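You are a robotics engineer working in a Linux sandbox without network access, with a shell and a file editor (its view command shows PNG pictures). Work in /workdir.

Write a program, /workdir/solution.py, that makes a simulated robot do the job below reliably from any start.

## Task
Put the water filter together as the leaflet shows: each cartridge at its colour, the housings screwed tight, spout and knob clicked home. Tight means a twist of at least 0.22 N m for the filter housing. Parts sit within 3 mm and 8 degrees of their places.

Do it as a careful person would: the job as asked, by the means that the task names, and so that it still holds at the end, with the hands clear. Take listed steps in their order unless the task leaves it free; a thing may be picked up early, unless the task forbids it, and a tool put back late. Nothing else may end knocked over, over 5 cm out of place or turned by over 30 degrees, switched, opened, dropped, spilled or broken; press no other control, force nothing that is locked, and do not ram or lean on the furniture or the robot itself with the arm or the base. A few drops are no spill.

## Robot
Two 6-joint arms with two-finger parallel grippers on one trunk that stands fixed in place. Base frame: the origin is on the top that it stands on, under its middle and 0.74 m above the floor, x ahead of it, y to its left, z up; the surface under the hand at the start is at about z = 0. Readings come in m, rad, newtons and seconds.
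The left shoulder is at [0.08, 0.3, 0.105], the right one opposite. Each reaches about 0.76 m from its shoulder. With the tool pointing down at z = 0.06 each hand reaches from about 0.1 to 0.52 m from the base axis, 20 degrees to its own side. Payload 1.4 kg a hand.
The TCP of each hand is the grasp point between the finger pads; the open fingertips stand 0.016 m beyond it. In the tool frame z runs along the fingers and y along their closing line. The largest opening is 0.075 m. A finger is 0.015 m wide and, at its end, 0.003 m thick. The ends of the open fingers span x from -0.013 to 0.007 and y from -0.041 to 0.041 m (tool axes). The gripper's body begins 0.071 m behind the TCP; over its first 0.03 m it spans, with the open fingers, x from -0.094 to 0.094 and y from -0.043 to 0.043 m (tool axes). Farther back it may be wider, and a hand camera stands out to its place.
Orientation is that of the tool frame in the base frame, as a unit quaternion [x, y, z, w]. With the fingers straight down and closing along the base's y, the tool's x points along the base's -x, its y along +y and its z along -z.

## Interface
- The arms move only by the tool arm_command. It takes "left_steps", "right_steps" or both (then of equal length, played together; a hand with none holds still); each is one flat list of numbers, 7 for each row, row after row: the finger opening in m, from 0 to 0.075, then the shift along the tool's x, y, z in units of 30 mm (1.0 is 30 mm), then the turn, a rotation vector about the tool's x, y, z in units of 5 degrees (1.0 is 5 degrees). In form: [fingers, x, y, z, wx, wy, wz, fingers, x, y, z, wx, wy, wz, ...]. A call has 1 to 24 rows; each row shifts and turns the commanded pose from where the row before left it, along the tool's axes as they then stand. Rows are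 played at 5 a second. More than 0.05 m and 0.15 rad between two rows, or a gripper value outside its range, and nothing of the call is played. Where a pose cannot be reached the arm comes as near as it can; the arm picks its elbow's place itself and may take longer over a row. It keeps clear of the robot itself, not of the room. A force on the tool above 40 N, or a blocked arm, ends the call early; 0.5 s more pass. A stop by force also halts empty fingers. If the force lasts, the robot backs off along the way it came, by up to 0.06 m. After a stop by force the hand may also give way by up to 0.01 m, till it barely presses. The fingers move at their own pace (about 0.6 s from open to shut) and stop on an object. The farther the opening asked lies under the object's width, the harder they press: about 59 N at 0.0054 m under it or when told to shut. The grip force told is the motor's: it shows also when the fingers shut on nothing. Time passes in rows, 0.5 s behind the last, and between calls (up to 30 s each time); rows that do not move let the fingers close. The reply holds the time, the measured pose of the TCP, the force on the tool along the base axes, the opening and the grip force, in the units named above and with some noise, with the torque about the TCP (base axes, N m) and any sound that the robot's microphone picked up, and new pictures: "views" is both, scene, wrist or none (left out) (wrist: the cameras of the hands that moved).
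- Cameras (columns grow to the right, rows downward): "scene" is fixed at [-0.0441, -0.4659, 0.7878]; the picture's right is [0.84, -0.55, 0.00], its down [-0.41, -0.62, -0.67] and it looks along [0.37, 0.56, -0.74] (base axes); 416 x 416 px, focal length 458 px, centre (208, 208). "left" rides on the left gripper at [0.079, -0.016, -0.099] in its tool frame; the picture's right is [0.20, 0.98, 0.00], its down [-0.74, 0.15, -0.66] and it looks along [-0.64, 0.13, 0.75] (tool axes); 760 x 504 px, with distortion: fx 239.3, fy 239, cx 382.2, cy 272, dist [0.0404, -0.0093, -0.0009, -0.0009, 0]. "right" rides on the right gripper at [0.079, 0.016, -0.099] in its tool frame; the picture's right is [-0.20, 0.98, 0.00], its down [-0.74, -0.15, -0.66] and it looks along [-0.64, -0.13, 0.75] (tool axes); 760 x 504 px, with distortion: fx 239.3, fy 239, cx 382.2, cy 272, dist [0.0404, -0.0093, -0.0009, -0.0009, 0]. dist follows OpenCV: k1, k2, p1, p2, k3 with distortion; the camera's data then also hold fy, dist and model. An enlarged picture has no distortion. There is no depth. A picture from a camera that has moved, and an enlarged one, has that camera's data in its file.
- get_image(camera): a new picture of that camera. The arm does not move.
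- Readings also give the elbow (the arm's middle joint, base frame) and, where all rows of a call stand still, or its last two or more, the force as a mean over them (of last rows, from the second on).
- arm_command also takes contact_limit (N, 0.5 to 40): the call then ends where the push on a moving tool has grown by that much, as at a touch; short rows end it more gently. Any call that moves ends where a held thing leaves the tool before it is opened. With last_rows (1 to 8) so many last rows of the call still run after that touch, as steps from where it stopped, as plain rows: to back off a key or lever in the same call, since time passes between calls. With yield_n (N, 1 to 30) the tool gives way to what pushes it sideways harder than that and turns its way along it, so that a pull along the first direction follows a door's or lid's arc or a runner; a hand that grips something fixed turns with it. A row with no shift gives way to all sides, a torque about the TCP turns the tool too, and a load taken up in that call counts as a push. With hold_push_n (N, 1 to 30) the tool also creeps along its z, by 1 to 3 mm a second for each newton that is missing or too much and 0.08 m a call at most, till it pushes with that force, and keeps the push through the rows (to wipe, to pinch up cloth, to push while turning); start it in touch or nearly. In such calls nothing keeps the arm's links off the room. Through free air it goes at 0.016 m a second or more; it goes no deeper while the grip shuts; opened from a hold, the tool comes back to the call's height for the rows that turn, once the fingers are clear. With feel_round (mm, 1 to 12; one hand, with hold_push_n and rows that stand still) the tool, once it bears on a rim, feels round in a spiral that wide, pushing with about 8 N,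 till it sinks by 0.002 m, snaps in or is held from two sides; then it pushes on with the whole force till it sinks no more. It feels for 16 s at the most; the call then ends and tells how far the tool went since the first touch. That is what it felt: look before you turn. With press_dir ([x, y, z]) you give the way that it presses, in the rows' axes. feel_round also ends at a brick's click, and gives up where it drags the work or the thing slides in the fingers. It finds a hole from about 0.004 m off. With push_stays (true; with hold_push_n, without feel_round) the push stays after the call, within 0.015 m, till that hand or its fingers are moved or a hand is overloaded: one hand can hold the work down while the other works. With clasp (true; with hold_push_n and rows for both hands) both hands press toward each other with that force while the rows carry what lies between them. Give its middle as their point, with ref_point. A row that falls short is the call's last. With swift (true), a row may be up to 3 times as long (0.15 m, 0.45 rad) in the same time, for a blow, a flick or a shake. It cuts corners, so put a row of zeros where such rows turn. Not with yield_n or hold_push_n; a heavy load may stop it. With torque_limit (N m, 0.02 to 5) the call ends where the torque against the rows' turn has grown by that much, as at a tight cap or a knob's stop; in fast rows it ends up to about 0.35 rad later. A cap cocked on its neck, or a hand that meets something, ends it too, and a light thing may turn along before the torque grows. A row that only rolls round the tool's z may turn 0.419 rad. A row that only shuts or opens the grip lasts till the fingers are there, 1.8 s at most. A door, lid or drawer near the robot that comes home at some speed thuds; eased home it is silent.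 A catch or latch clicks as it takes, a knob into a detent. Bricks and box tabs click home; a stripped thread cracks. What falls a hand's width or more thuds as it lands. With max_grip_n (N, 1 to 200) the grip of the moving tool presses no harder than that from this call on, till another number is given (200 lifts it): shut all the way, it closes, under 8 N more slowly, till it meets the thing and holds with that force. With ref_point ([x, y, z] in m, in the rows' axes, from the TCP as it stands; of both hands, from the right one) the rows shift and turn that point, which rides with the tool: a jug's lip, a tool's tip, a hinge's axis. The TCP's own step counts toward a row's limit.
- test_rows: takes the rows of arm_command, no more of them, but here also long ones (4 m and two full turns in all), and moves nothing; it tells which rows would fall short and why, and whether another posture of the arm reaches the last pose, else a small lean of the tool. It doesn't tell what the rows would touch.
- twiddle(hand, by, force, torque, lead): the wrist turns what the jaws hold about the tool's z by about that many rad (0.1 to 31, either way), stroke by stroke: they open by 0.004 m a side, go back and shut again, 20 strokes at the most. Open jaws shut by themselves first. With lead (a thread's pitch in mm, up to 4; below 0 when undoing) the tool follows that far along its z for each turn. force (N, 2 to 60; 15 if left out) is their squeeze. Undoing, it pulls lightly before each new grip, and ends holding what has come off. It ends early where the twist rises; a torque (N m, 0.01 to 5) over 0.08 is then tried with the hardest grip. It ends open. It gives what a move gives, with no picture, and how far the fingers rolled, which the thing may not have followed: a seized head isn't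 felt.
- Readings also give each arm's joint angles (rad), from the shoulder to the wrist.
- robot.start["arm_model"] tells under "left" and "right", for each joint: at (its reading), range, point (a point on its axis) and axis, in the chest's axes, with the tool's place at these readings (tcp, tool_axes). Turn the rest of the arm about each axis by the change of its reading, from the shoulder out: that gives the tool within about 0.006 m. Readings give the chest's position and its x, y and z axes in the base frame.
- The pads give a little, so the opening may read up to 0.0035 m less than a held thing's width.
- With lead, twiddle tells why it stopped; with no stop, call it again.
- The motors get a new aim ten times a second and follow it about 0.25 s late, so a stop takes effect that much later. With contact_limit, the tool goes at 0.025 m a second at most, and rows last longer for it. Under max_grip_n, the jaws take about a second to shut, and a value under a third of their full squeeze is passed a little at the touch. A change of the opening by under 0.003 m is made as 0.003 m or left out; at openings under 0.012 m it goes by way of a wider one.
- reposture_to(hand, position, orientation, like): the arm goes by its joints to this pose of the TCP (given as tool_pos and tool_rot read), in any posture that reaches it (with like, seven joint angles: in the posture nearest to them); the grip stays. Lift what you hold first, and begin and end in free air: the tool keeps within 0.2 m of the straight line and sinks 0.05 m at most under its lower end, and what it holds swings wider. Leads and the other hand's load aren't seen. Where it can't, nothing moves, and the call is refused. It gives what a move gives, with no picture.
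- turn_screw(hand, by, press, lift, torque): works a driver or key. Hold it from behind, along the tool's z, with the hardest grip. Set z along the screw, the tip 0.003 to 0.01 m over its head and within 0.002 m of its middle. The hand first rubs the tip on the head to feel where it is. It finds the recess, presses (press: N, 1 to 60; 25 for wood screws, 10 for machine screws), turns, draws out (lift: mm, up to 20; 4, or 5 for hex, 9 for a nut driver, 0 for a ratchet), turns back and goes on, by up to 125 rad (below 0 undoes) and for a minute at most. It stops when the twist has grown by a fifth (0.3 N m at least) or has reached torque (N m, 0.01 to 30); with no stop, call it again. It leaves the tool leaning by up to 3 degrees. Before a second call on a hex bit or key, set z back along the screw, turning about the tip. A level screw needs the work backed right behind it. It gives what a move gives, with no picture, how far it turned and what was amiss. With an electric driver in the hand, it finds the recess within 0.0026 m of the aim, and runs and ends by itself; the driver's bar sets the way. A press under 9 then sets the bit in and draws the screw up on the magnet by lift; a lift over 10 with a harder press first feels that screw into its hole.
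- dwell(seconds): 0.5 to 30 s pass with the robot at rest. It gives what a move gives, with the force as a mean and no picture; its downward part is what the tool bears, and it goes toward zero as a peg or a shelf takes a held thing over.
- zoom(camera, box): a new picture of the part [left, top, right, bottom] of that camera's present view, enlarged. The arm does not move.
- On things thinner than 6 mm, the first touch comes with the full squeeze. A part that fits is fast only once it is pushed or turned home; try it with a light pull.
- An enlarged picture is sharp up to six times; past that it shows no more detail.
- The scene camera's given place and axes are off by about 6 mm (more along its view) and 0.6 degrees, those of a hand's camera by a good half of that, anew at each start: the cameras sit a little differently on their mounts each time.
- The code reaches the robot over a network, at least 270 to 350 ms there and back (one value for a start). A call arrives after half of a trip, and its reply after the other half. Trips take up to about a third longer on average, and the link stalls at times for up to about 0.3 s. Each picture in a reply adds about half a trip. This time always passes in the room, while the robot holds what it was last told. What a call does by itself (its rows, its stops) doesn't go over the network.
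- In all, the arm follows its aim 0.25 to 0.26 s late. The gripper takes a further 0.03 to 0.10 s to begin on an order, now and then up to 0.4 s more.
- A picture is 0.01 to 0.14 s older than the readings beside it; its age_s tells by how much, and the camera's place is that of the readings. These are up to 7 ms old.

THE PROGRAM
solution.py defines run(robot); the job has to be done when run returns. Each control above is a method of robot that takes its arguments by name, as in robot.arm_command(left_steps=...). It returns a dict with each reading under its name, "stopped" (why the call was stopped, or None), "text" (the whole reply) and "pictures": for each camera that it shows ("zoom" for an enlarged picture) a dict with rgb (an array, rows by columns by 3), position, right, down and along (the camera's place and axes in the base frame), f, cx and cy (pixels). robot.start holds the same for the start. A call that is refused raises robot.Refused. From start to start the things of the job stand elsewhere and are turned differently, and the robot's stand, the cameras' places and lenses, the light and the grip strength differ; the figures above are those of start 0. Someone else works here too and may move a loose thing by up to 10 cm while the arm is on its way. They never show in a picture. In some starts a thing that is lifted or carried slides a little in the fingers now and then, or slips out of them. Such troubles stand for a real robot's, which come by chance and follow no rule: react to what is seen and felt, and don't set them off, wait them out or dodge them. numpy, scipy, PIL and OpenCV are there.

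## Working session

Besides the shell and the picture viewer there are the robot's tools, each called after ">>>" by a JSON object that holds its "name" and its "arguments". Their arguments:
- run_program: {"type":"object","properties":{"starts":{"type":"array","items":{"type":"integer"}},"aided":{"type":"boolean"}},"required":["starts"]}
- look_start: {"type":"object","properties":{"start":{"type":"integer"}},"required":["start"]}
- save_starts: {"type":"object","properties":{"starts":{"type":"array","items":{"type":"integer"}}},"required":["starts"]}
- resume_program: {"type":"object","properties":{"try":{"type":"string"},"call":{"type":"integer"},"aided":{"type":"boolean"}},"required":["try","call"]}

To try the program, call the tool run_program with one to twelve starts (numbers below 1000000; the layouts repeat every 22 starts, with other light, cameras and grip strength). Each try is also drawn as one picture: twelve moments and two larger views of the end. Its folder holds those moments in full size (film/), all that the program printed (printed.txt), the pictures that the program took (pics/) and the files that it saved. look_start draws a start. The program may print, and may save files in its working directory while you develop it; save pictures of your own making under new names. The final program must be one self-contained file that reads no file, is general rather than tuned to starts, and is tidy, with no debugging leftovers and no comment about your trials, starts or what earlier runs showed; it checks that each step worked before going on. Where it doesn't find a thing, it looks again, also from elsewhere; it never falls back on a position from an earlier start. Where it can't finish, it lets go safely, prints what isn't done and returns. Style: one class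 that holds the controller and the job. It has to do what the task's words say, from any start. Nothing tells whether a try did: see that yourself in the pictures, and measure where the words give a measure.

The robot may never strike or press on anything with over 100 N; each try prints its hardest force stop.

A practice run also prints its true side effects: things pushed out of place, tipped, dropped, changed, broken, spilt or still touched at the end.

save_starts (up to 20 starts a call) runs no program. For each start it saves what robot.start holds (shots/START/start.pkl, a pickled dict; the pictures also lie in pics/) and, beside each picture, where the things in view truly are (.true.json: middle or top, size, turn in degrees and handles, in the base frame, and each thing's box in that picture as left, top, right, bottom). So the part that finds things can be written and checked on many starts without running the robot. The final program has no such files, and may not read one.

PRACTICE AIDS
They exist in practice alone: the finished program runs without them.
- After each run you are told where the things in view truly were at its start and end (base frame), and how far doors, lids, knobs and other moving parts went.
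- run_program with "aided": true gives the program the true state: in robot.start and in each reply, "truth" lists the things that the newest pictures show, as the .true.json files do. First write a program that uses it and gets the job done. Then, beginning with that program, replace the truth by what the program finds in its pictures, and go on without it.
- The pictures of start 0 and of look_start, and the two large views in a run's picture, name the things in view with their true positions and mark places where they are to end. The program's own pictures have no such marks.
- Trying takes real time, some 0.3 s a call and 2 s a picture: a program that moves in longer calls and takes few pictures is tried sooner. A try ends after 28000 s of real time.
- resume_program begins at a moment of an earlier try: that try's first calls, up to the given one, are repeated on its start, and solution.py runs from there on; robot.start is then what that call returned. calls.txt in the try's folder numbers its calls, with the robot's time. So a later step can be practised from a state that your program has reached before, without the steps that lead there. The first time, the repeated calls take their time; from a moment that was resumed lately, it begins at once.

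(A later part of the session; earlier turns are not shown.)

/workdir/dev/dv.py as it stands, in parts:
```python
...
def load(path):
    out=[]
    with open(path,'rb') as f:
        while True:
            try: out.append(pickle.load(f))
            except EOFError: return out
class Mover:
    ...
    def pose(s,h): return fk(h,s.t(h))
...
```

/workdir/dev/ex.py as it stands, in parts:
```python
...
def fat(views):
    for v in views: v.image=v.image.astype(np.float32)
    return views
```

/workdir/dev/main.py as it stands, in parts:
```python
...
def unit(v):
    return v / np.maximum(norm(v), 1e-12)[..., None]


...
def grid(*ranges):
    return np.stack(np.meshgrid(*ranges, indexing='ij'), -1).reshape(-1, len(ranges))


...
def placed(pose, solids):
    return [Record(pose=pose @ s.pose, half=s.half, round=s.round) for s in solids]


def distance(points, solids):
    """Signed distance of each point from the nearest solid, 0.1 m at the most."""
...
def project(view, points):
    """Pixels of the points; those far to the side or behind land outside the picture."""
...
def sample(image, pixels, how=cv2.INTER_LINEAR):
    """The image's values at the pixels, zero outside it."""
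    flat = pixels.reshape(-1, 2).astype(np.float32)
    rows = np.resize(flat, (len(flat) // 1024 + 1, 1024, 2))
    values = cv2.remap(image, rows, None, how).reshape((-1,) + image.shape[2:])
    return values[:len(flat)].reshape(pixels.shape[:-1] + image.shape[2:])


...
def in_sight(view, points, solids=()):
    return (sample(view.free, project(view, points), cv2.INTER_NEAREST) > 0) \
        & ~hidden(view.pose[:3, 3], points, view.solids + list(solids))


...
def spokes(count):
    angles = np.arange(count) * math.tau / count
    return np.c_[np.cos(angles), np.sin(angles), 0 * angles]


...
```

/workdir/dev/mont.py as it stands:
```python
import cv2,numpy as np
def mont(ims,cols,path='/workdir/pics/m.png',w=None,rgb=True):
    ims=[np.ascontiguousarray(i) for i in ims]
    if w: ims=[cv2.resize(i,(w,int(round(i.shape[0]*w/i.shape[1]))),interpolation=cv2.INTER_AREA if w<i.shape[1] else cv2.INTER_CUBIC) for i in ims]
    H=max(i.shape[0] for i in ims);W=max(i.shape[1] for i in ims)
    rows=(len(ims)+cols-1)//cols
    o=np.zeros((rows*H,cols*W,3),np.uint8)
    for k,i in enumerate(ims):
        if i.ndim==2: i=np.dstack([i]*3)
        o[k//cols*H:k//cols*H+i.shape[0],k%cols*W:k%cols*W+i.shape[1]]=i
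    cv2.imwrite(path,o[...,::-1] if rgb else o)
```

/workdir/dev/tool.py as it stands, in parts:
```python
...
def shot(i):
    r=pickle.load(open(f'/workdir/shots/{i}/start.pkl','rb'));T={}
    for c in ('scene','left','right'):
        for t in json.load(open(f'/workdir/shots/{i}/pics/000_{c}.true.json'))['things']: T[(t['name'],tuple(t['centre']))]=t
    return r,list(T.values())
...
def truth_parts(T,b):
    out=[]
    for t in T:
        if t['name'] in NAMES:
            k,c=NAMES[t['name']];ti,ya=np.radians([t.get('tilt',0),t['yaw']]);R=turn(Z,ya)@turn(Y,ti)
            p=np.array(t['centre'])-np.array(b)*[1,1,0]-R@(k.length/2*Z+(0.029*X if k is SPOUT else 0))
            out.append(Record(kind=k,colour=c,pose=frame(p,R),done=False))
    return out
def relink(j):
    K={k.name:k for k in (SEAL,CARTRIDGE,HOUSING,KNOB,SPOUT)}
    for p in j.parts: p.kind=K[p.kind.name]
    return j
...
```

```bash
cd /workdir/dev; cat src/60_motion.py src/70_looking.py src/80_hands.py
```

```text
# ---------------------------------------------------------------- the job

def between(a, b, speed=1.0):
    """Readings for the rows of a joint move from a to b, eased at both ends."""
    tools = links(np.linspace(a, b, 9))[:, 6]
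    steps = np.array([step_between(u, v) for u, v in zip(tools, tools[1:])])
    count = int(8 * max(norm(steps[:, :3]).max() / 0.032, norm(steps[:, 3:]).max() / 0.09) / speed) + 1
    paces = np.r_[0.4, np.ones(count), 0.4] if count > 1 else np.ones(2)
    return a + np.cumsum(paces / paces.sum())[:, None] * (b - a)


def effort(a, b):
    return norm((a - b) * [1.2, 1.2, 1, 0.6, 0.5, 0.35])


class FilterAssembly:
    """Calibrates the arms on the filter base, finds the parts and fits them in the leaflet's order."""

    def __init__(self, robot):
        self.robot = robot
        self.random = np.random.default_rng(0)
        self.arms = [new_arm('left'), new_arm('right')]
        self.parts = []
        self.unsurveyed = []
        self.station = np.eye(4)
        self.scene_pose = None
        self.reply = None
        self.note(robot.start)
        for arm in self.arms:
            self.forget_aim(arm)

    # ------------------------------------------------------------ moving

    def note(self, reply):
        self.reply = reply
        for arm in self.arms:
            told = frame(reply[f'{arm.name}_tool_pos'], Rotation.from_quat(reply[f'{arm.name}_tool_rot']).as_matrix())
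            arm.q = joint_angles(inverse(arm.told_foot) @ told)[0]
            arm.width = reply[f'{arm.name}_opening']

    @staticmethod
    def forget_aim(arm):
        arm.aim, arm.slack = arm.q.copy(), np.array([-FRICTION, FRICTION])

    def send(self, arm, aims, **options):
        """Takes the commanded pose through those of these joint angles. Tells whether all rows ran."""
        tools = links(np.vstack([arm.aim, aims]))[:, 6]
        steps = inverse(tools[:-1]) @ tools[1:]
        rows = np.c_[np.full(len(steps), arm.opening), steps[:, :3, 3] / 0.03,
                     Rotation.from_matrix(steps[:, :3, :3]).as_rotvec(degrees=True) / 5]
        for batch in np.array_split(rows, math.ceil(len(rows) / 24)):
            self.note(self.robot.arm_command(views='none', **{f'{arm.name}_steps': batch.ravel().tolist()}, **options))
            if self.reply['stopped'] or 'out of reach' in self.reply['text']:
                self.forget_aim(arm)
                return False
        arm.aim = aims[-1]
        return True

    def play(self, arm, path, load=None, **options):
        """Moves through these readings, aiming ahead of them by the friction of each joint.

        A load (force and torque at the TCP) is what the tool is to press with at the end of the way.
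        """
        lag, way, aims = np.clip(arm.aim - arm.q, *arm.slack), arm.way, [arm.aim]
        start = arm.q
        for step, q in zip(np.diff(np.vstack([start, path]), axis=0), path):
            lag, way = np.clip(lag + 10 * step, *arm.slack), np.clip(way + step / BACKLASH, -1, 1)
            aims.append(q + lag)
        ran = self.send(arm, np.array(aims[1:] + aims[-1:]), **options)
        arrived = ran and effort(arm.q, path[-1]) < 0.08
        arm.way = way if arrived and len(path) > 3 else np.clip(arm.way + (arm.q - start) / BACKLASH, -1, 1)
        if arrived and load is None:
            for side, sign in enumerate((-1, 1)):
                slid = (lag == arm.slack[side]) & (sign * (arm.q - start) > 0.0015)
                change = slid * (np.clip(arm.aim - arm.q, -4 * FRICTION, 4 * FRICTION) - lag)
                arm.slack[side] += change
                arm.slack[1 - side] += change / 2
            drift = 0.15 * arm.slack.mean(0) * (arm.held is None)
            arm.aim, arm.slack = arm.aim - drift, np.sort(arm.slack - drift, axis=0)
        return arrived

    def straight(self, arm, goal, step=0.008, **options):
        """Moves the tool along a straight line."""
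        start = tool_pose(arm)
        whole = step_between(start, goal)
        count = int(max(norm(whole[:3]) / step, norm(whole[3:]) / 0.06)) + 1
        tools = nudged(start, whole * np.linspace(0, 1, count + 1)[1:, None])
        path, room = readings_for(arm, tools)
        for _ in range(3):
            path, room = readings_for(arm, tools, np.clip(arm.way + (path - arm.q) / BACKLASH, -1, 1))
        if room.min() < -0.1:
            raise RuntimeError('out of reach')
        return self.play(arm, np.clip(path, LOWEST + 0.015, HIGHEST - 0.015), **options)

    def settle(self, arm, goal, within=0.0005, point=ORIGIN):
        """Corrects the tool's pose till this point of the tool frame is where it belongs."""
        for _ in range(4):
            if norm(apply(tool_pose(arm), point[None]) - apply(goal, point[None]))[0] < within:
                break
            self.straight(arm, goal)

    def grip(self, arm, opening, force=200, rows=2):
        arm.opening = float(np.clip(opening, 0, WIDEST))
        self.send(arm, np.tile(arm.aim, (rows, 1)), max_grip_n=force)
        return arm.width

    # ------------------------------------------------------------ finding a way

    def fixtures(self):
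        feet = [rod(a.foot[:3, 3], a.foot[:3, 3] + 0.16 * Z, 0.05) for a in self.arms]
        plates = [box(a.foot[:3, 3] - 0.01 * X, (0.038, 0.105, 0.008)) for a in self.arms]
        pole = placed(inverse(self.station), [rod(ORIGIN, 0.12 * Z, 0.055)])
        return [TABLE, BOARD, BASE] + SURROUNDINGS + FITTINGS + feet + plates + pole

    def obstacles(self, arm, apart=(), parked=False):
        """All that the arm has to keep off, without these parts and the one in its hand."""
        other = self.other(arm)
        solids = self.fixtures() + self.unsurveyed + arm_solids(other, self.rest(other) if parked else other.q)
        for part in self.parts:
            if part.pose is not None and part is not arm.held and not any(part is p for p in apart):
                solids += placed(part.pose, part.kind.solids)
        return solids

    def other(self, arm):
        return self.arms[arm is self.arms[0]]

    @staticmethod
    def clearance(arm, q, solids, balls):
        frames = true_links(arm, q)
        points = apply(frames[..., 6, :, :], balls[:, :3])
        hand = (distance(points, solids) - balls[:, 3]).min(-1)
        in_upper_arm = apply(inverse(frames[..., 1, :, :]), points)
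        own = (distance(in_upper_arm, [rod(ORIGIN, 0.28 * Z, 0.045)]) - balls[:, 3]).min(-1)
        return np.minimum.reduce([hand, own, distance(link_balls(frames)[..., 1:, :], solids).min(-1) - 0.048])

    @staticmethod
    def carried_balls(arm):
        balls = hand_balls(arm, max(arm.opening, arm.width))
        if arm.held is None:
            return balls
        skin = arm.held.kind.skin
        return np.vstack([balls, np.c_[apply(arm.in_hand, skin[:, :3]), skin[:, 3]]])

    def route(self, arm, goal, room):
        """Readings to pass on the way to the goal, keeping this much room where its ends allow."""
        solids, balls, ends = self.obstacles(arm), self.carried_balls(arm), np.array([arm.q, goal])
        at_ends, tips = self.clearance(arm, ends, solids, balls), tool_pose(arm, ends)[:, :3, 3]

        def advance(a, b):
            """The stretch from a toward b that is free, and whether it gets there."""
            q = np.linspace(a, b, 3 + int(effort(a, b) / 0.03))
            away = norm(tool_pose(arm, q)[:, None, :3, 3] - tips)
            free = self.clearance(arm, q, solids, balls) > np.minimum(room, (at_ends - 0.002 + 0.1 * away).min(1))
            return (q, True) if free[1:].all() else (q[:max(np.argmin(free[1:]), 1)], False)

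        def shortened(stops):
            for _ in range(40):
                way = np.vstack([np.linspace(a, b, 4, endpoint=False) for a, b in zip(stops, stops[1:])] + [goal])
                i, k = np.sort(self.random.choice(len(way), 2, replace=False))
                i, k = (i // 4 * 4, (k + 3) // 4 * 4) if self.random.random() < 0.7 else (i, k)
                shorter = stops[:(i + 3) // 4] + [way[i], way[k]] + stops[k // 4 + 1:]
                costs = [sum(effort(a, b) + 0.2 for a, b in zip(s, s[1:])) for s in (shorter, stops)]
                if costs[0] < costs[1] - 0.01 and advance(way[i], way[k])[1]:
                    stops = shorter
            return stops

        if advance(*ends)[1]:
            return [goal]
        trees = [[[end]] for end in ends]
        for attempt in range(250):
            spread = self.random.uniform(0.1, 0.7) * (self.random.normal(size=6) * 0.7 - [0, 0.5, 0.2, 0, 0, 0])
            target = np.clip(arm.q + self.random.uniform(-0.1, 1.1) * (goal - arm.q) + spread, LOWEST + 0.08, HIGHEST - 0.08)
            if readings_for(arm, tool_pose(arm, target))[1] < 0.04:
                continue
            for tree in trees[::1 if attempt % 2 else -1]:
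                branch = min(tree, key=lambda stops: effort(stops[-1], target))
                stretch, there = advance(branch[-1], target)
                target = stretch[-1]
                tree.append(branch + [target] * (len(stretch) > 1))
            if there:
                return shortened(trees[0][-1] + trees[1][-1][-2::-1])[1:]
        return None

    def travel(self, arm, goal):
        stops = self.route(arm, goal, 0.02) or self.route(arm, goal, 0.01)
        if stops is None:
            raise RuntimeError('no free way')
        speed = 1.0 if arm.held is None else 0.7
        if not self.play(arm, np.vstack([between(a, b, speed) for a, b in zip([arm.q] + stops, stops)])):
            raise RuntimeError('stopped on the way')

    def rest(self, arm):
        """Readings with the hand raised and swung as far aside as there is room."""
        q = np.array([(swing * arm.side, -0.5, -0.25, 1.3, 0, 0) for swing in (0.7, 0.5, 0.3, 0.1, -0.1)])
        room = self.clearance(arm, q, SURROUNDINGS, hand_balls(arm, WIDEST))
        return q[np.argmax(np.minimum(room, 0.04))]

    def park(self, arm):
        if effort(arm.q, self.rest(arm)) > 0.1:
            self.travel(arm, self.rest(arm))

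    # ------------------------------------------------------------ looking

    def occluders(self, apart=()):
        return [solid for part in self.parts if part.pose is not None and not any(part is p for p in apart)
                for solid in placed(part.pose, part.kind.solids)]

    def fit_camera(self, view, doubt, reaches):
        """Corrects the view's pose by the edges of the base and the board."""
        solids = self.occluders()

        def evidence(pose, reach):
            view.pose = pose
            edges = station_edges(pose[:3, 3], reach > 7)
            on_base = edges[:, 2] > 0.0101
            seen = in_sight(view, edges[:, :3], solids) & (on_base | ~hidden(pose[:3, 3], edges[:, :3], [BASE]))
            return [(view, edges[seen])]

        prior = view.pose
        span = 3 * math.sqrt(np.diag(doubt)[3:].max()) + 3 * math.sqrt(np.diag(doubt)[:3].max())
        start = prior
        for width, step in ((3, 0.02), (1.5, 0.007)):
            if span > 4 * step:
                angles = np.arange(-min(span, 0.15), min(span, 0.15) + 1e-6, step)
                moves = start @ frame(ORIGIN, turn(grid(angles, angles, angles))) @ inverse(start)
                edges = evidence(start, 8)[0][1][::2]
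                start = inverse(best_move(view, edges, moves, width)) @ start if len(edges) else start
                span = 0.029
        fit = fit_pose(start, prior, doubt, evidence, reaches, -1)
        fit.sound = fit.good >= (40 if reaches[0] > 7 else 15) and fit.share > 0.5
        view.pose = fit.pose if fit.sound else prior
        return fit

    def hand_view(self, arm, picture):
        view = new_view(picture)
        view.q = joint_angles(inverse(arm.told_foot) @ view.pose @ inverse(arm.told_mount))[0]
        view.arm, view.way, view.solids = arm, arm.way, arm_solids(self.other(arm))
        view.pose = arm.mount
        mask_hand(view, np.eye(4), arm.width)
        view.pose = camera_model(arm, view.q, view.way, True)[0]
        return view

    def look(self, arm):
        """A picture of the arm's camera. Where it shows the base, it improves the arm's calibration."""
        view = self.hand_view(arm, self.robot.get_image(camera=arm.name)['pictures'][arm.name])
        self.follow_hand(arm)
        view.pose, by_error, by_joint = camera_model(arm, view.q, view.way)
        doubt = by_error @ arm.doubt @ by_error.T + 2 * model_scatter(by_joint)
        view.fit = self.fit_camera(view, doubt, (12, 12, 8, 5, 3, 2, 2) if len(arm.sightings) < 5 else (7, 5, 3, 2, 2))
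        if view.fit.sound:
            arm.sightings.append(Record(q=view.q, way=view.way, pose=view.pose, weight=view.fit.weight, pull=view.fit.pull))
            calibrate(arm)
        view.tool = view.pose @ inverse(nudged(arm.mount, arm.errors[36:]))
        self.follow_hand(arm)
        return view

    @staticmethod
    def follow_hand(arm):
        if arm.held is not None:
            arm.held.pose = tool_pose(arm) @ arm.in_hand

    def zoom(self, view, points):
        """An enlarged picture of these points, from the camera and the place that the view was taken from."""
        size = np.array(view.free.shape[::-1])
        pixels = np.clip(project(view, points), 0, size)
        half = size / 2 * np.clip(np.max((np.ptp(pixels, axis=0) + 16) / size), 1 / 5, 1)
        middle = np.clip((pixels.min(0) + pixels.max(0)) / 2, half, size - half)
        corners = np.r_[np.ceil(middle - half), np.floor(middle + half)].astype(int).tolist()
        camera = 'scene' if view.arm is None else view.arm.name
        close = new_view(self.robot.zoom(camera=camera, box=corners)['pictures']['zoom'])
        close.arm, close.solids = view.arm, view.solids
        if view.arm is not None:
            close.pose, close.tool = view.arm.mount, view.tool
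            mask_hand(close, np.eye(4), view.arm.width)
        close.pose = view.pose
        return close

    def look_scene(self):
        view = new_view(self.robot.get_image(camera='scene')['pictures']['scene'])
        view.pose = view.pose if self.scene_pose is None else self.scene_pose
        view.solids = arm_solids(self.arms[0]) + arm_solids(self.arms[1])
        return view

    def find_station(self):
        """Finds the filter base in the scene picture; from then on places count from it."""
        view = self.look_scene()
        told = view.pose
        edges = station_edges(told[:3, 3] - 0.3 * X)[::4]
        spots = grid(np.arange(0.12, 0.5, 0.006), np.arange(-0.3, 0.36, 0.006), [0], np.arange(-0.3, 0.31, 0.05))
        station = best_move(view, edges, frame(spots[:, :3], turn(Z, spots[:, 3])), 2.5)
        view.pose, view.solids = inverse(station) @ told, placed(inverse(station), view.solids)
        doubt = np.diag([0.015] * 3 + [0.008, 0.008, 0.02]) ** 2
        view.pose = self.fit_camera(view, doubt, (8, 6, 4, 3)).pose
        slide = best_move(view, station_edges(view.pose[:3, 3]), frame(np.arange(-0.2, 0.2, 0.002)[:, None] * Y), 1.5)
        view.pose, view.solids = inverse(slide) @ view.pose, placed(inverse(slide), view.solids)
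        fit = self.fit_camera(view, doubt / 4, (5, 4, 3, 2, 2))
        if not fit.sound:
            return False
        level = told @ inverse(view.pose)
        self.station = frame(level[:3, 3] * [1, 1, 0], turn(Z, math.atan2(level[1, 0], level[0, 0])))
        self.scene_pose = view.pose
        for arm in self.arms:
            arm.foot = inverse(self.station) @ arm.told_foot
        return True

    def vantages(self, arm, target, ranges):
        """Free readings from which the hand's camera sees the target, at a distance within the ranges."""
        count, draw = 2500, self.random.uniform
        toward = target - arm.foot[:3, 3]
        axes = tool_axes(math.atan2(toward[1], toward[0]) + draw(-0.9, 0.9, count), draw(-0.1, 1.0, count))
        tools = frame(ORIGIN, axes @ turn(Z, draw(-1.4, 1.4, count)))
        gaze = unit(np.c_[draw(-0.4, 0.4, count), draw(-0.75, -0.35, count), np.ones(count)])
        seen_at = apply(tools @ arm.mount, (gaze * draw(*ranges, (count, 1)))[:, None])[:, 0]
        q, room = readings_for(arm, shifted(tools, target - seen_at))
        q = q[(room > 0.12) & (abs(q[:, 0]) < 1.5)][:300]
        return q[self.clearance(arm, q, self.obstacles(arm), self.carried_balls(arm)) > 0.025]

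    def calibrate_arm(self, arm):
        """Looks at the base from postures that tell the most about the arm. Gives the views."""
        marks = grid((-0.05, 0.05), np.linspace(-0.165, 0.165, 5), [BASE_TOP])
        q = self.vantages(arm, BASE.pose[:3, 3] + 0.03 * arm.side * Y, (0.24, 0.48))
        local = apply(inverse(tool_pose(arm, q) @ arm.mount), marks)
        x, y = (local[..., i] / np.maximum(local[..., 2], 1e-3) for i in (0, 1))
        worth = np.mean(((abs(x) < 1.3) & (y > -1.0) & (y < -0.2)) * np.minimum(1, 0.3 / norm(local)), 1)
        views, left = [], list(range(len(q)))
        while left and len(arm.sightings) < 7 and len(views) < 14:
            gains = []
            for i in left:
                by_error = camera_model(arm, q[i], np.sign(q[i] - arm.q))[1] / np.array([0.001] * 3 + [0.003] * 3)[:, None]
                news = np.linalg.slogdet(np.eye(6) + by_error @ arm.doubt @ by_error.T)[1]
                gains.append((news if arm.sightings else 0) + 8 * worth[i] - 0.5 * effort(arm.q, q[i]))
            self.travel(arm, q[left.pop(int(np.argmax(gains)))])
            views.append(self.look(arm))
            if len(views) == 1:
                arm.mount = fit_mount(arm, views).pose
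                calibrate(arm)
        mount = fit_mount(arm, views)
        if len(arm.sightings) < 5 or mount.share < 0.7:
            raise RuntimeError(f'the {arm.name} camera could not be calibrated')
        arm.mount = mount.pose
        calibrate(arm)
        return views

    def prepare(self):
        found = self.find_station()
        for arm in self.arms:
            arm.opening = WIDEST
            self.play(arm, between(arm.q, arm.q + [0, -0.3, 0, -0.1, 0, 0], 0.7))
            self.play(arm, between(arm.q, self.rest(arm) * [found, 1, 1, 1, 1, 1]))
        if not (found or self.find_station()):
            raise RuntimeError('the filter base is not in sight')
        self.unsurveyed = [box((0.05, 0, 0.085), (0.25, 0.6, 0.085))]
        views = []
        for arm in self.arms:
            views += self.calibrate_arm(arm)
            self.park(arm)
        return views

    def refit(self, part, views, doubt, reaches, start=None):
        """Lays the part's edges on the views, starting from its believed pose."""
        solids = self.occluders([part]) + [BASE]

        def evidence(pose, _):
            found = []
            for view in views:
                edges = moved(pose, part_edges(part, apply(inverse(pose), view.pose[None, :3, 3])[0]))
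                found.append((view, edges[in_sight(view, edges[:, :3], solids)]))
            return found

        return fit_pose(part.pose if start is None else start, part.pose, doubt, evidence, reaches)

    # ------------------------------------------------------------ planning a carry

    @staticmethod
    def grips(kind):
        """The tool's poses in the part's frame, for each grip and each of 24 ways round the part."""
        table = grid(kind.heights, np.radians(kind.tilts))
        tools = frame(table[:, :1] * Z, tool_axes(0, table[:, 1])) @ frame((-0.001, 0, -kind.pinch))
        return frame(ORIGIN, turn(Z, np.arange(24) * math.tau / 24)) @ tools[:, None], table

    def merit(self, arm, poses, solids, opening):
        """How well the tool gets through each row of poses: 0 to 1, below 0 if it cannot."""
        q, room = readings_for(arm, poses)
        room = np.minimum(room, 1.7 - abs(q[..., 0])).min(-1)
        merit = np.full(room.shape, -1.0)
        able = room > 0.05
        if able.any():
            gap = self.clearance(arm, q[able], solids, hand_balls(arm, opening)).min(-1)
            strain = np.mean(q[able][..., 4] ** 2 + 0.3 * q[able][..., 5] ** 2, -1)
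            fair = 0.5 * np.minimum(room[able] / 0.2, 1) + 0.5 * np.minimum(gap / 0.012, 1)
            merit[able] = np.where(gap > 0.0012, fair / (1 + 0.15 * strain), -1)
        return merit

    @staticmethod
    def backed(tool, by=0.055):
        return tool @ frame(-by * Z)

    def taking_merit(self, arm, part, pose, grips):
        tools = pose @ grips
        poses = np.stack([tools, self.backed(tools, 0.02), self.backed(tools), shifted(tools, 0.03 * Z)], -3)
        solids = self.obstacles(arm, [part], parked=True) + placed(pose, part.kind.solids)
        return self.merit(arm, poses, solids, min(2 * part.kind.radius + 0.018, WIDEST))

    def putting_merit(self, arm, part, pose, rise, grips):
        tools = pose @ grips
        poses = np.stack([shifted(tools, share * (rise + 0.012) * Z) for share in (0, 0.3, 0.6, 1)]
                         + [self.backed(tools, 0.02), self.backed(tools, 0.045)], -3)
        solids = self.obstacles(arm, [part], parked=True) + placed(pose, part.kind.solids)
        return self.merit(arm, poses, solids, 2 * part.kind.radius + 0.012)
```

```bash
cd /workdir/dev; cat tool.py ex.py ed.py build.py; cat ../solution.py
```

```text
"""development helpers"""
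import sys,pickle,time,json,copy,glob,os
sys.path.insert(0,'/workdir/dev')
from main import *
from dv import Log,load
from mont import mont
np.set_printoptions(precision=4,suppress=True,linewidth=170)
def mm(v): return (np.asarray(v)*1000).round(1)
def show(view,edges=None,k=1,col=(255,0,255),im=None,reach=None,rad=8):
    if im is None:
        im=np.clip(view.image,0,255).astype(np.uint8).copy()
        im=cv2.resize(im,None,fx=k,fy=k,interpolation=cv2.INTER_CUBIC)
        fr=cv2.resize(view.free,None,fx=k,fy=k,interpolation=cv2.INTER_NEAREST)
        cv2.drawContours(im,cv2.findContours(fr,cv2.RETR_LIST,cv2.CHAIN_APPROX_SIMPLE)[0],-1,(255,160,0),1)
    if edges is not None and len(edges):
        good=np.zeros(len(edges),bool)
        if reach: off,_,f=trace(view,edges,reach);good=f&(abs(off)<reach/2)
        for p,g in zip(project(view,edges[:,:3]),good):
            if abs(p).max()<3000: cv2.circle(im,tuple(np.rint(((p+.5)*k-.5)*8).astype(int)),rad,(0,255,0) if g else col,-1,cv2.LINE_AA,3)
    return im
class Replay:
    """answers with a given start and pictures"""
    Refused=KeyError
    def __init__(s,start): s.start=start
    def get_image(s,camera): return s.start
def shot(i):
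    r=pickle.load(open(f'/workdir/shots/{i}/start.pkl','rb'));T={}
    for c in ('scene','left','right'):
        for t in json.load(open(f'/workdir/shots/{i}/pics/000_{c}.true.json'))['things']: T[(t['name'],tuple(t['centre']))]=t
    return r,list(T.values())
def dump(job,path):
    r=job.robot;job.robot=None
    try: pickle.dump(job,open(path,'wb'))
    finally: job.robot=r
def restore(robot,path):
    j=pickle.load(open(path,'rb'));j.robot=robot;j.note(robot.start);return relink(j)
def plate(v,o,ex,ey,ur,vr,res,step=5,gain=1.0):
    """rectified picture, u to the right and v up, in mm from o, with a grid"""
    us=np.arange(ur[0],ur[1],res);vs=np.arange(vr[1],vr[0],-res)
    P=np.asarray(o)+(us[None,:,None]*ex+vs[:,None,None]*ey)/1000
    im=np.clip(sample(v.image,project(v,P))*gain,0,255).astype(np.uint8).copy();ov=im.copy()
    for u in range(int(math.ceil(ur[0]/step))*step,int(ur[1]),step):
        x=int(round((u-ur[0])/res));cv2.line(ov,(x,0),(x,im.shape[0]),(255,0,0) if u%(2*step)==0 else (255,255,0),1)
    for w in range(int(math.ceil(vr[0]/step))*step,int(vr[1]),step):
        y=int(round((vr[1]-w)/res));cv2.line(ov,(0,y),(im.shape[1],y),(255,0,0) if w%(2*step)==0 else (255,255,0),1)
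    im=cv2.addWeighted(im,.7,ov,.3,0)
    for u in range(int(math.ceil(ur[0]/step/2))*step*2,int(ur[1]),2*step): cv2.putText(im,str(u),(int((u-ur[0])/res)+2,12),0,.4,(255,0,255),1)
    for w in range(int(math.ceil(vr[0]/step/2))*step*2,int(vr[1]),2*step): cv2.putText(im,str(w),(2,int((vr[1]-w)/res)-2),0,.4,(255,0,255),1)
    return im
def side(v,c,ur,vr,res,**k):
    e=unit((v.pose[:3,3]-c)*[1,1,0]);return plate(v,np.array(c)*[1,1,0],np.cross(Z,e),Z,ur,vr,res,**k)
NAMES={'housing seal':(SEAL,'black'),'sediment cartridge':(CARTRIDGE,'yellow'),'carbon cartridge':(CARTRIDGE,'black'),'ceramic cartridge':(CARTRIDGE,'red'),'filter housing':(HOUSING,'blue'),'flow knob':(KNOB,'teal'),'filter spout':(SPOUT,None)}
def truth_parts(T,b):
    out=[]
    for t in T:
        if t['name'] in NAMES:
            k,c=NAMES[t['name']];ti,ya=np.radians([t.get('tilt',0),t['yaw']]);R=turn(Z,ya)@turn(Y,ti)
            p=np.array(t['centre'])-np.array(b)*[1,1,0]-R@(k.length/2*Z+(0.029*X if k is SPOUT else 0))
            out.append(Record(kind=k,colour=c,pose=frame(p,R),done=False))
    return out
def relink(j):
    K={k.name:k for k in (SEAL,CARTRIDGE,HOUSING,KNOB,SPOUT)}
    for p in j.parts: p.kind=K[p.kind.name]
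    return j
def pe(part,v,pose=None):
    pose=part.pose if pose is None else pose
    return moved(pose,part_edges(part,apply(inverse(pose),v.pose[None,:3,3])[0]))
from tool import *
PICS=[]
def snap(j,arm,pts=None,part=None,name=''):
    v=j.look(arm);z=v if pts is None else j.zoom(v,pts)
    im=show(z,None if part is None else pe(part,z),reach=3,rad=10);cv2.putText(im,name,(10,30),0,1,(255,0,0),2);PICS.append(im);return v,z
def around(part,pad=0.006):
    s=part.kind.skin;return apply(part.pose,np.vstack([s[:,:3]+d*pad for d in (X,-X,Y,-Y,Z,-Z)]))
def st(j,arm,tag=''):
    r=j.reply;h=arm.name;extra=[l for l in r['text'].split('\n') if not l.startswith((h+'_','left_','right_','chest','time','left joints','right joints'))]
    print(tag,mm(tool_pose(arm)[:3,3]),'w',mm(arm.width),'g',r[h+'_finger_force'],'F',r[h+'_force'],r['stopped'] or '',*extra)
def plan(j,part,seat,arms=None,only=None):
    g,t=j.grips(part.kind);best=(-9,)
    for a in arms or j.arms:
        tk=j.taking_merit(a,part,part.pose,g);pt=j.putting_merit(a,part,seat,part.kind.rise,g)
        if part.kind is SPOUT: tk=pt=np.minimum(tk,pt)
        sc=np.minimum(tk.max(1),pt.max(1))
        if only is not None: sc=np.where(only(t[:,0],np.degrees(t[:,1])),sc,-5)
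        i=sc.argmax()
        if sc[i]>best[0]: best=(sc[i],a,g[i,tk[i].argmax()],g[i,pt[i].argmax()],t[i])
    print('plan',best[0].round(2),best[1].name,best[4]);assert best[0]>0
    return best[1:4]
def take(j,arm,part,grip,force,opening=0):
    j.park(j.other(arm));arm.opening=min(2*part.kind.radius+0.018,WIDEST)
    j.travel(arm,readings_for(arm,j.backed(part.pose@grip))[0])
    v=j.look(arm)
    if part.kind is not SPOUT:
        f=j.refit(part,[v],np.diag([.01,.01,.001,.005,.005,.005])**2,(6,4,3,2));print('refit',v.fit.good,f.good,round(f.share,2),mm(step_between(part.pose,f.pose)));part.pose=f.pose
    tool=part.pose@grip
    j.straight(arm,j.backed(tool,0.02));j.straight(arm,tool,0.005);print('err',mm(step_between(tool,tool_pose(arm))),end=' ');j.settle(arm,tool);print(mm(step_between(tool,tool_pose(arm))))
    j.grip(arm,opening,force,8);st(j,arm,'shut')
    arm.in_hand=inverse(tool_pose(arm))@part.pose;arm.in_hand[1,3]-=apply(arm.in_hand,grip[None,2,3]*Z)[0,1]*0+ (arm.in_hand@frame(grip@np.array([.001,0,part.kind.pinch,1]))[:3,3] if 0 else arm.in_hand@grip@np.array([.001,0,part.kind.pinch,1]))[1];arm.held=part
    j.straight(arm,shifted(tool_pose(arm),0.03*Z),0.006);st(j,arm,'lift')
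def inhand(j,arm,name='',doubt=(.002,.002,.002,.05,.05,.05)):
    part=arm.held;j.follow_hand(arm);v=j.look(arm);z=j.zoom(v,around(part))
    part.pose=v.tool@arm.in_hand
    if part.kind is not SPOUT:
        f=j.refit(part,[v],np.diag(doubt)**2,(6,4,3,2));f=j.refit(part,[z],np.diag(doubt)**2,(6,4,3,3),f.pose)
        new=inverse(v.tool)@f.pose;print('inhand',v.fit.good,f.good,round(f.share,2),mm(step_between(arm.in_hand,new)));arm.in_hand=new;part.pose=f.pose
    im=show(z,None if part.kind is SPOUT else pe(part,z),reach=3,rad=10);cv2.putText(im,name,(10,30),0,1,(255,0,0),2);PICS.append(im);VIEWS.append((name,part.kind.name,part.pose,v,z));j.follow_hand(arm)
VIEWS=[]
def finish(j,cols=3):
    dump(j,'job.pkl');pickle.dump(VIEWS,open('views.pkl','wb'))
    if PICS: mont(PICS,cols,path='/workdir/pics/m.png',w=560)
def to(j,arm,place,step=0.004,settle=True,tag='',**o):
    part=arm.held;j.follow_hand(arm);p=part.pose.copy();goal=frame(place,aligned(p[:3,2],Z)@p[:3,:3])@inverse(arm.in_hand)
    j.straight(arm,goal,step,**o)
    if settle: j.settle(arm,goal,point=arm.in_hand[:3,3])
    j.follow_hand(arm);print('   part',mm(part.pose[:3,3]),mm(part.pose[:2,2]),end=' ');st(j,arm,tag)
def push(j,arm,dz,step=0.002,tag='push',**o):
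    """relative move of the commanded pose"""
    t=true_foot(arm)@links(arm.aim)[6];n=int(abs(dz)/step)+1
    tools=np.array([shifted(t,k*dz/n*Z) for k in range(n+1)]+[shifted(t,dz*Z)]*2)
    ok=j.send(arm,tools,**o);arm.aim=joint_angles(inverse(true_foot(arm))@tools[-1])[0]
    if not ok: j.forget_aim(arm)
    j.follow_hand(arm)
    if arm.held: print('   part',mm(arm.held.pose[:3,3]),end=' ')
    st(j,arm,tag)
def release(j,arm,op,back=0.05):
    j.follow_hand(arm);j.grip(arm,op,200,3);arm.held=None;j.straight(arm,j.backed(tool_pose(arm),back))
def jac(arm,q=None):
    fr=true_links(arm,q);ax=(fr[:6,:3,:3]@JOINT_AXES[:,:,None])[...,0]
    return np.hstack([np.cross(ax,fr[6,:3,3]-fr[:6,:3,3]),ax])
def tr(j,name,near=None):
    r=j.robot.get_image(camera='scene')
    for t in r.get('truth',[]):
        if name in t['name'] and (near is None or norm(np.array(t['centre'][:2])-near)<0.03): print('   TRUE',{k:v for k,v in t.items() if k not in('size','box')})
def twist(j,arm):
    J=jac(arm);w=np.linalg.solve(J,STIFFNESS*(arm.aim-arm.q));return w
def extra(j): return [l for l in j.reply['text'].split('\n') if not l.startswith(('left','right','chest','time'))]
def press(j,arm,forces,down,limit=0.02):
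    """feed-forward push; the believed part goes down by `down` besides"""
    j.follow_hand(arm);part=arm.held;t0=tool_pose(arm);p0=part.pose[:3,3].copy();lag=np.clip(arm.aim-arm.q,*arm.slack)
    for f in forces:
        j.follow_hand(arm);tool=shifted(t0,(tool_pose(arm)[2,3]-t0[2,3]-down)*Z);q=readings_for(arm,tool)[0]
        F=-f*Z;w=np.r_[F,np.cross(p0-t0[:3,3],F)];tau=jac(arm)@w
        aim=q+tau/STIFFNESS+FRICTION*np.tanh(tau/STIFFNESS/FRICTION)
        n=int(effort(aim,arm.aim)/0.025)+1
        ok=j.send(arm,np.vstack([np.linspace(arm.aim,aim,n+1)[1:],aim,aim]));j.follow_hand(arm)
        print(f,'part',mm(part.pose[:3,3]),mm(part.pose[:2,2]),'F',j.reply.get(arm.name+'_mean force'),j.reply[arm.name+'_ft_torque'],j.reply['stopped'] or '',*extra(j))
        if not ok or p0[2]-part.pose[2,3]>limit: break
    n=int(effort(arm.q,arm.aim)/0.04)+1;j.send(arm,np.vstack([np.linspace(arm.aim,arm.q,n+1)[1:],arm.q]));j.follow_hand(arm);print('relaxed',mm(part.pose[:3,3]),mm(part.pose[:2,2]))
def slim(views):
    return [Record(**{**vars(v),'image':np.clip(v.image+.5,0,255).astype(np.uint8),'arm':None if v.arm is None else Record(name=v.arm.name)}) for v in views]
def fat(views):
    for v in views: v.image=v.image.astype(np.float32)
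    return views
import glob
def sub(old,new,count=1):
    hits=[f for f in glob.glob('/workdir/dev/src/*.py') if old in open(f).read()]
    assert len(hits)==1,(len(hits),old[:80])
    s=open(hits[0]).read();assert count==0 or s.count(old)==count,(s.count(old),old[:80]);open(hits[0],'w').write(s.replace(old,new))
def func(name,new):
    """replace a whole function or method"""
    import re
    for f in glob.glob('/workdir/dev/src/*.py'):
        s=open(f).read();m=re.search(r'^( *)(@staticmethod\n *)?def '+name+r'\(',s,re.M)
        if m:
            ind=len(m.group(1));lines=s[m.start():].split('\n');i=2 if m.group(2) else 1
            while i<len(lines) and (not lines[i].strip() or len(lines[i])-len(lines[i].lstrip())>ind): i+=1
            while not lines[i-1].strip(): i-=1
            rest='\n'.join(lines[i:])
            open(f,'w').write(s[:m.start()]+(new.strip('\n')+'\n'+rest if new.strip() else rest.lstrip('\n')));return
    raise KeyError(name)
import atexit;atexit.register(lambda:exec(open('/workdir/dev/build.py').read()))
import glob
open('/workdir/dev/main.py','w').write(''.join(open(f).read() for f in sorted(glob.glob('/workdir/dev/src/*.py'))).rstrip('\n')+'\n')
import sys; sys.path.insert(0,'/workdir/dev')
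from ex import *
def run(robot):
    j=FilterAssembly(robot);views=j.prepare()
    extra=[j.look_scene()]+[j.look(a) for a in j.arms]
    for a in j.arms:
        for target in ((-0.06,0.3*a.side,0.03),(0.1,0.22*a.side,0.03)):
            q=j.vantages(a,np.array(target),(0.25,0.38))
            if len(q): j.travel(a,q[np.argmin(effort(q,a.q))]);extra.append(j.look(a))
        j.park(a)
    print([v.fit.good for v in views+extra[1:]])
    dump(j,'job.pkl');pickle.dump((slim(views),slim(extra)),open('views.pkl','wb'))
```

View /workdir/start0/pics/000_scene.png

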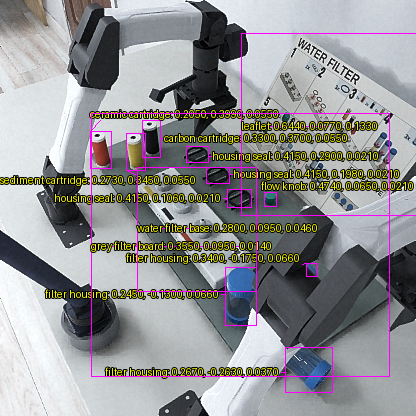

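```bash
cd /workdir/dev; cat mont.py; ls ../runs | tail -20; ls ../shots; cat > /tmp/a.py <<'E'
import sys; sys.path.insert(0,'/workdir/dev')
from ex import *
v,e=pickle.load(open('/workdir/runs/027_start35/views.pkl','rb'))
ims=[x.image for x in e[:1]+e[3:]+v[::2]]
mont(ims,3,path='/workdir/pics/m.png',w=640)
E
python /tmp/a.py
```

```text
import cv2,numpy as np
def mont(ims,cols,path='/workdir/pics/m.png',w=None,rgb=True):
    ims=[np.ascontiguousarray(i) for i in ims]
    if w: ims=[cv2.resize(i,(w,int(round(i.shape[0]*w/i.shape[1]))),interpolation=cv2.INTER_AREA if w<i.shape[1] else cv2.INTER_CUBIC) for i in ims]
    H=max(i.shape[0] for i in ims);W=max(i.shape[1] for i in ims)
    rows=(len(ims)+cols-1)//cols
    o=np.zeros((rows*H,cols*W,3),np.uint8)
    for k,i in enumerate(ims):
        if i.ndim==2: i=np.dstack([i]*3)
        o[k//cols*H:k//cols*H+i.shape[0],k%cols*W:k%cols*W+i.shape[1]]=i
    cv2.imwrite(path,o[...,::-1] if rgb else o)
017_start8
018_start8
019_start8
020_start8
021_start8
022_start8
023_start8
024_start8
025_start8
026_start8
027_start23
027_start25
027_start27
027_start31
027_start33
027_start34
027_start35
027_start37
027_start40
027_start41
0
1
10
11
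12
13
14
15
16
17
18
19
2
3
4
5
6
7
8
9
```

View /workdir/pics/m.png

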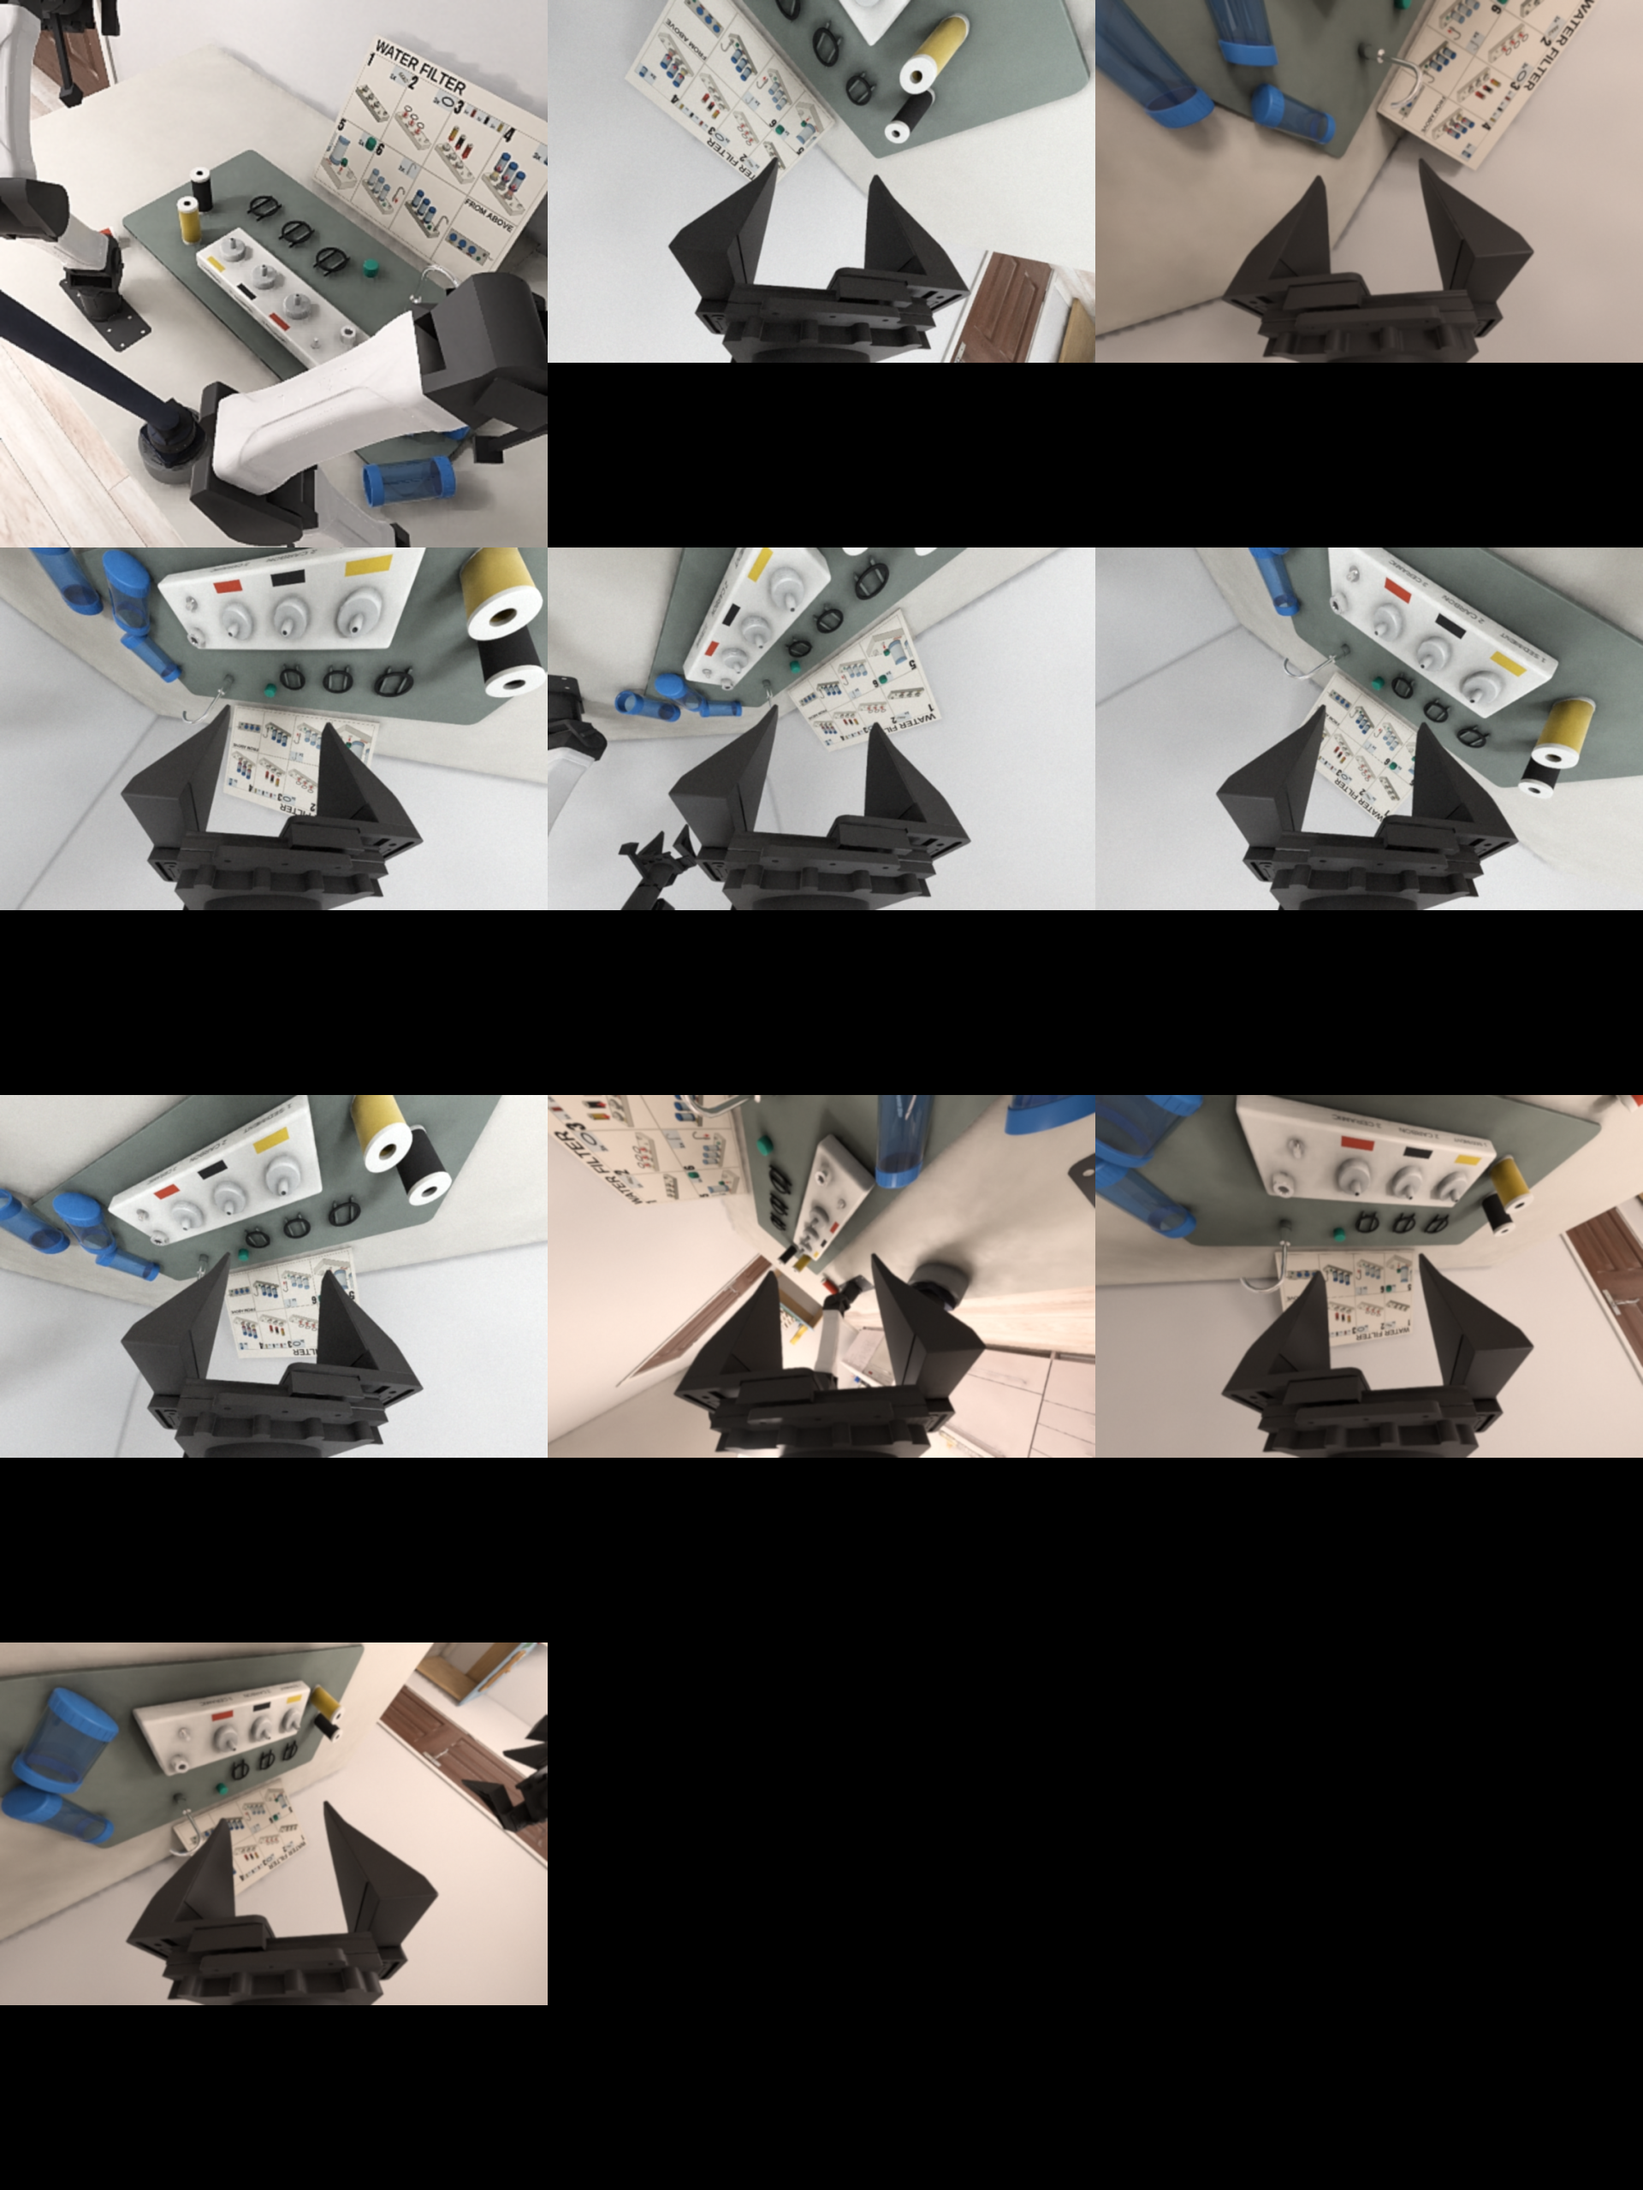

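```bash
cd /workdir/dev; cat > sv.py <<'E'
from ex import *
STARTS=[23,25,31,33,34,35,37,40,41]
def survey(s):
    v,e=pickle.load(open(f'/workdir/runs/027_start{s}/views.pkl','rb'))
    j=relink(pickle.load(open(f'/workdir/runs/027_start{s}/job.pkl','rb')))
    r,T=shot(s%22);b=[t for t in T if t['name']=='water filter base'][0]['centre']
    return j,fat(v),fat(e),truth_parts(T,b)
E
cat > c0.py <<'E'
from sv import *
import matplotlib; matplotlib.use('Agg'); import matplotlib.pyplot as plt
D={}
for s in STARTS:
    j,v,e,P=survey(s)
    for w in v+e:
        px=w.image[::4,::4][w.free[::4,::4]>0];g=px.mean(1);lo,hi=np.percentile(g,[70,95]);white=px[(g>=lo)&(g<=hi)].mean(0)
        eye=w.pose[:3,3]
        def add(name,pts,apart=None):
            sol=[x for p in P if p is not apart for x in placed(p.pose,p.kind.solids)]+[BASE]*(name!='base')
            pts=pts[in_sight(w,pts,sol)]
            if len(pts): D.setdefault(name,[]).append(sample(w.image,project(w,pts))/white)
        for p in P:
            if p.kind is SPOUT: continue
            c=p.pose[:3,3];a=p.pose[:3,2];n=unit(eye-c-a*((eye-c)@a));x=np.cross(a,n);r=p.kind.radius
            def pts(zs): return np.array([c+z*a+r*(math.cos(t)*n+math.sin(t)*x) for z in zs for t in (-.6,0,.6)])
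            if p.kind is SEAL: add('seal',c+.002*Z+.025*spokes(8),p)
            if p.kind is CARTRIDGE: add(p.colour,pts((.025,.045,.065)),p)
            if p.kind is HOUSING: add('tube',pts((.035,.055,.075)),p);add('cap',pts((.007,.104)),p)
            if p.kind is KNOB: add('knob',np.array([c+.02*a,c+.011*a+r*n]),p)
        rs=np.random.default_rng(0)
        q=np.c_[rs.uniform(-.08,.22,30),rs.uniform(-.34,.34,30),np.full(30,.01)];add('board',q[distance(q,FITTINGS)>.02])
        add('table',np.c_[rs.uniform(-.14,-.1,10),rs.uniform(-.1,.1,10),np.zeros(10)])
fig,ax=plt.subplots(1,2,figsize=(18,9))
col=dict(seal='m',yellow='y',black='k',red='r',tube='c',cap='b',knob='g',board='olive',table='gray')
for k,c in col.items():
    d=np.vstack(D[k]);l=np.log(d+.05)
    ax[0].plot(l[:,0]-l[:,1],l[:,2]-l[:,1],'.',color=c,ms=2,label=k);ax[1].plot(l[:,0]-l[:,2],l.mean(1),'.',color=c,ms=2)
    print(k,len(d),np.median(d,0),np.percentile(d.mean(1),[2,10,90,98]))
ax[0].legend();ax[0].grid();ax[1].grid();plt.tight_layout();plt.savefig('/workdir/pics/m.png',dpi=80)
E
python c0.py
```

```text
Traceback (most recent call last):
  File "/workdir/dev/c0.py", line 2, in <module>
    import matplotlib; matplotlib.use('Agg'); import matplotlib.pyplot as plt
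    ^^^^^^^^^^^^^^^^^
ModuleNotFoundError: No module named 'matplotlib'
```

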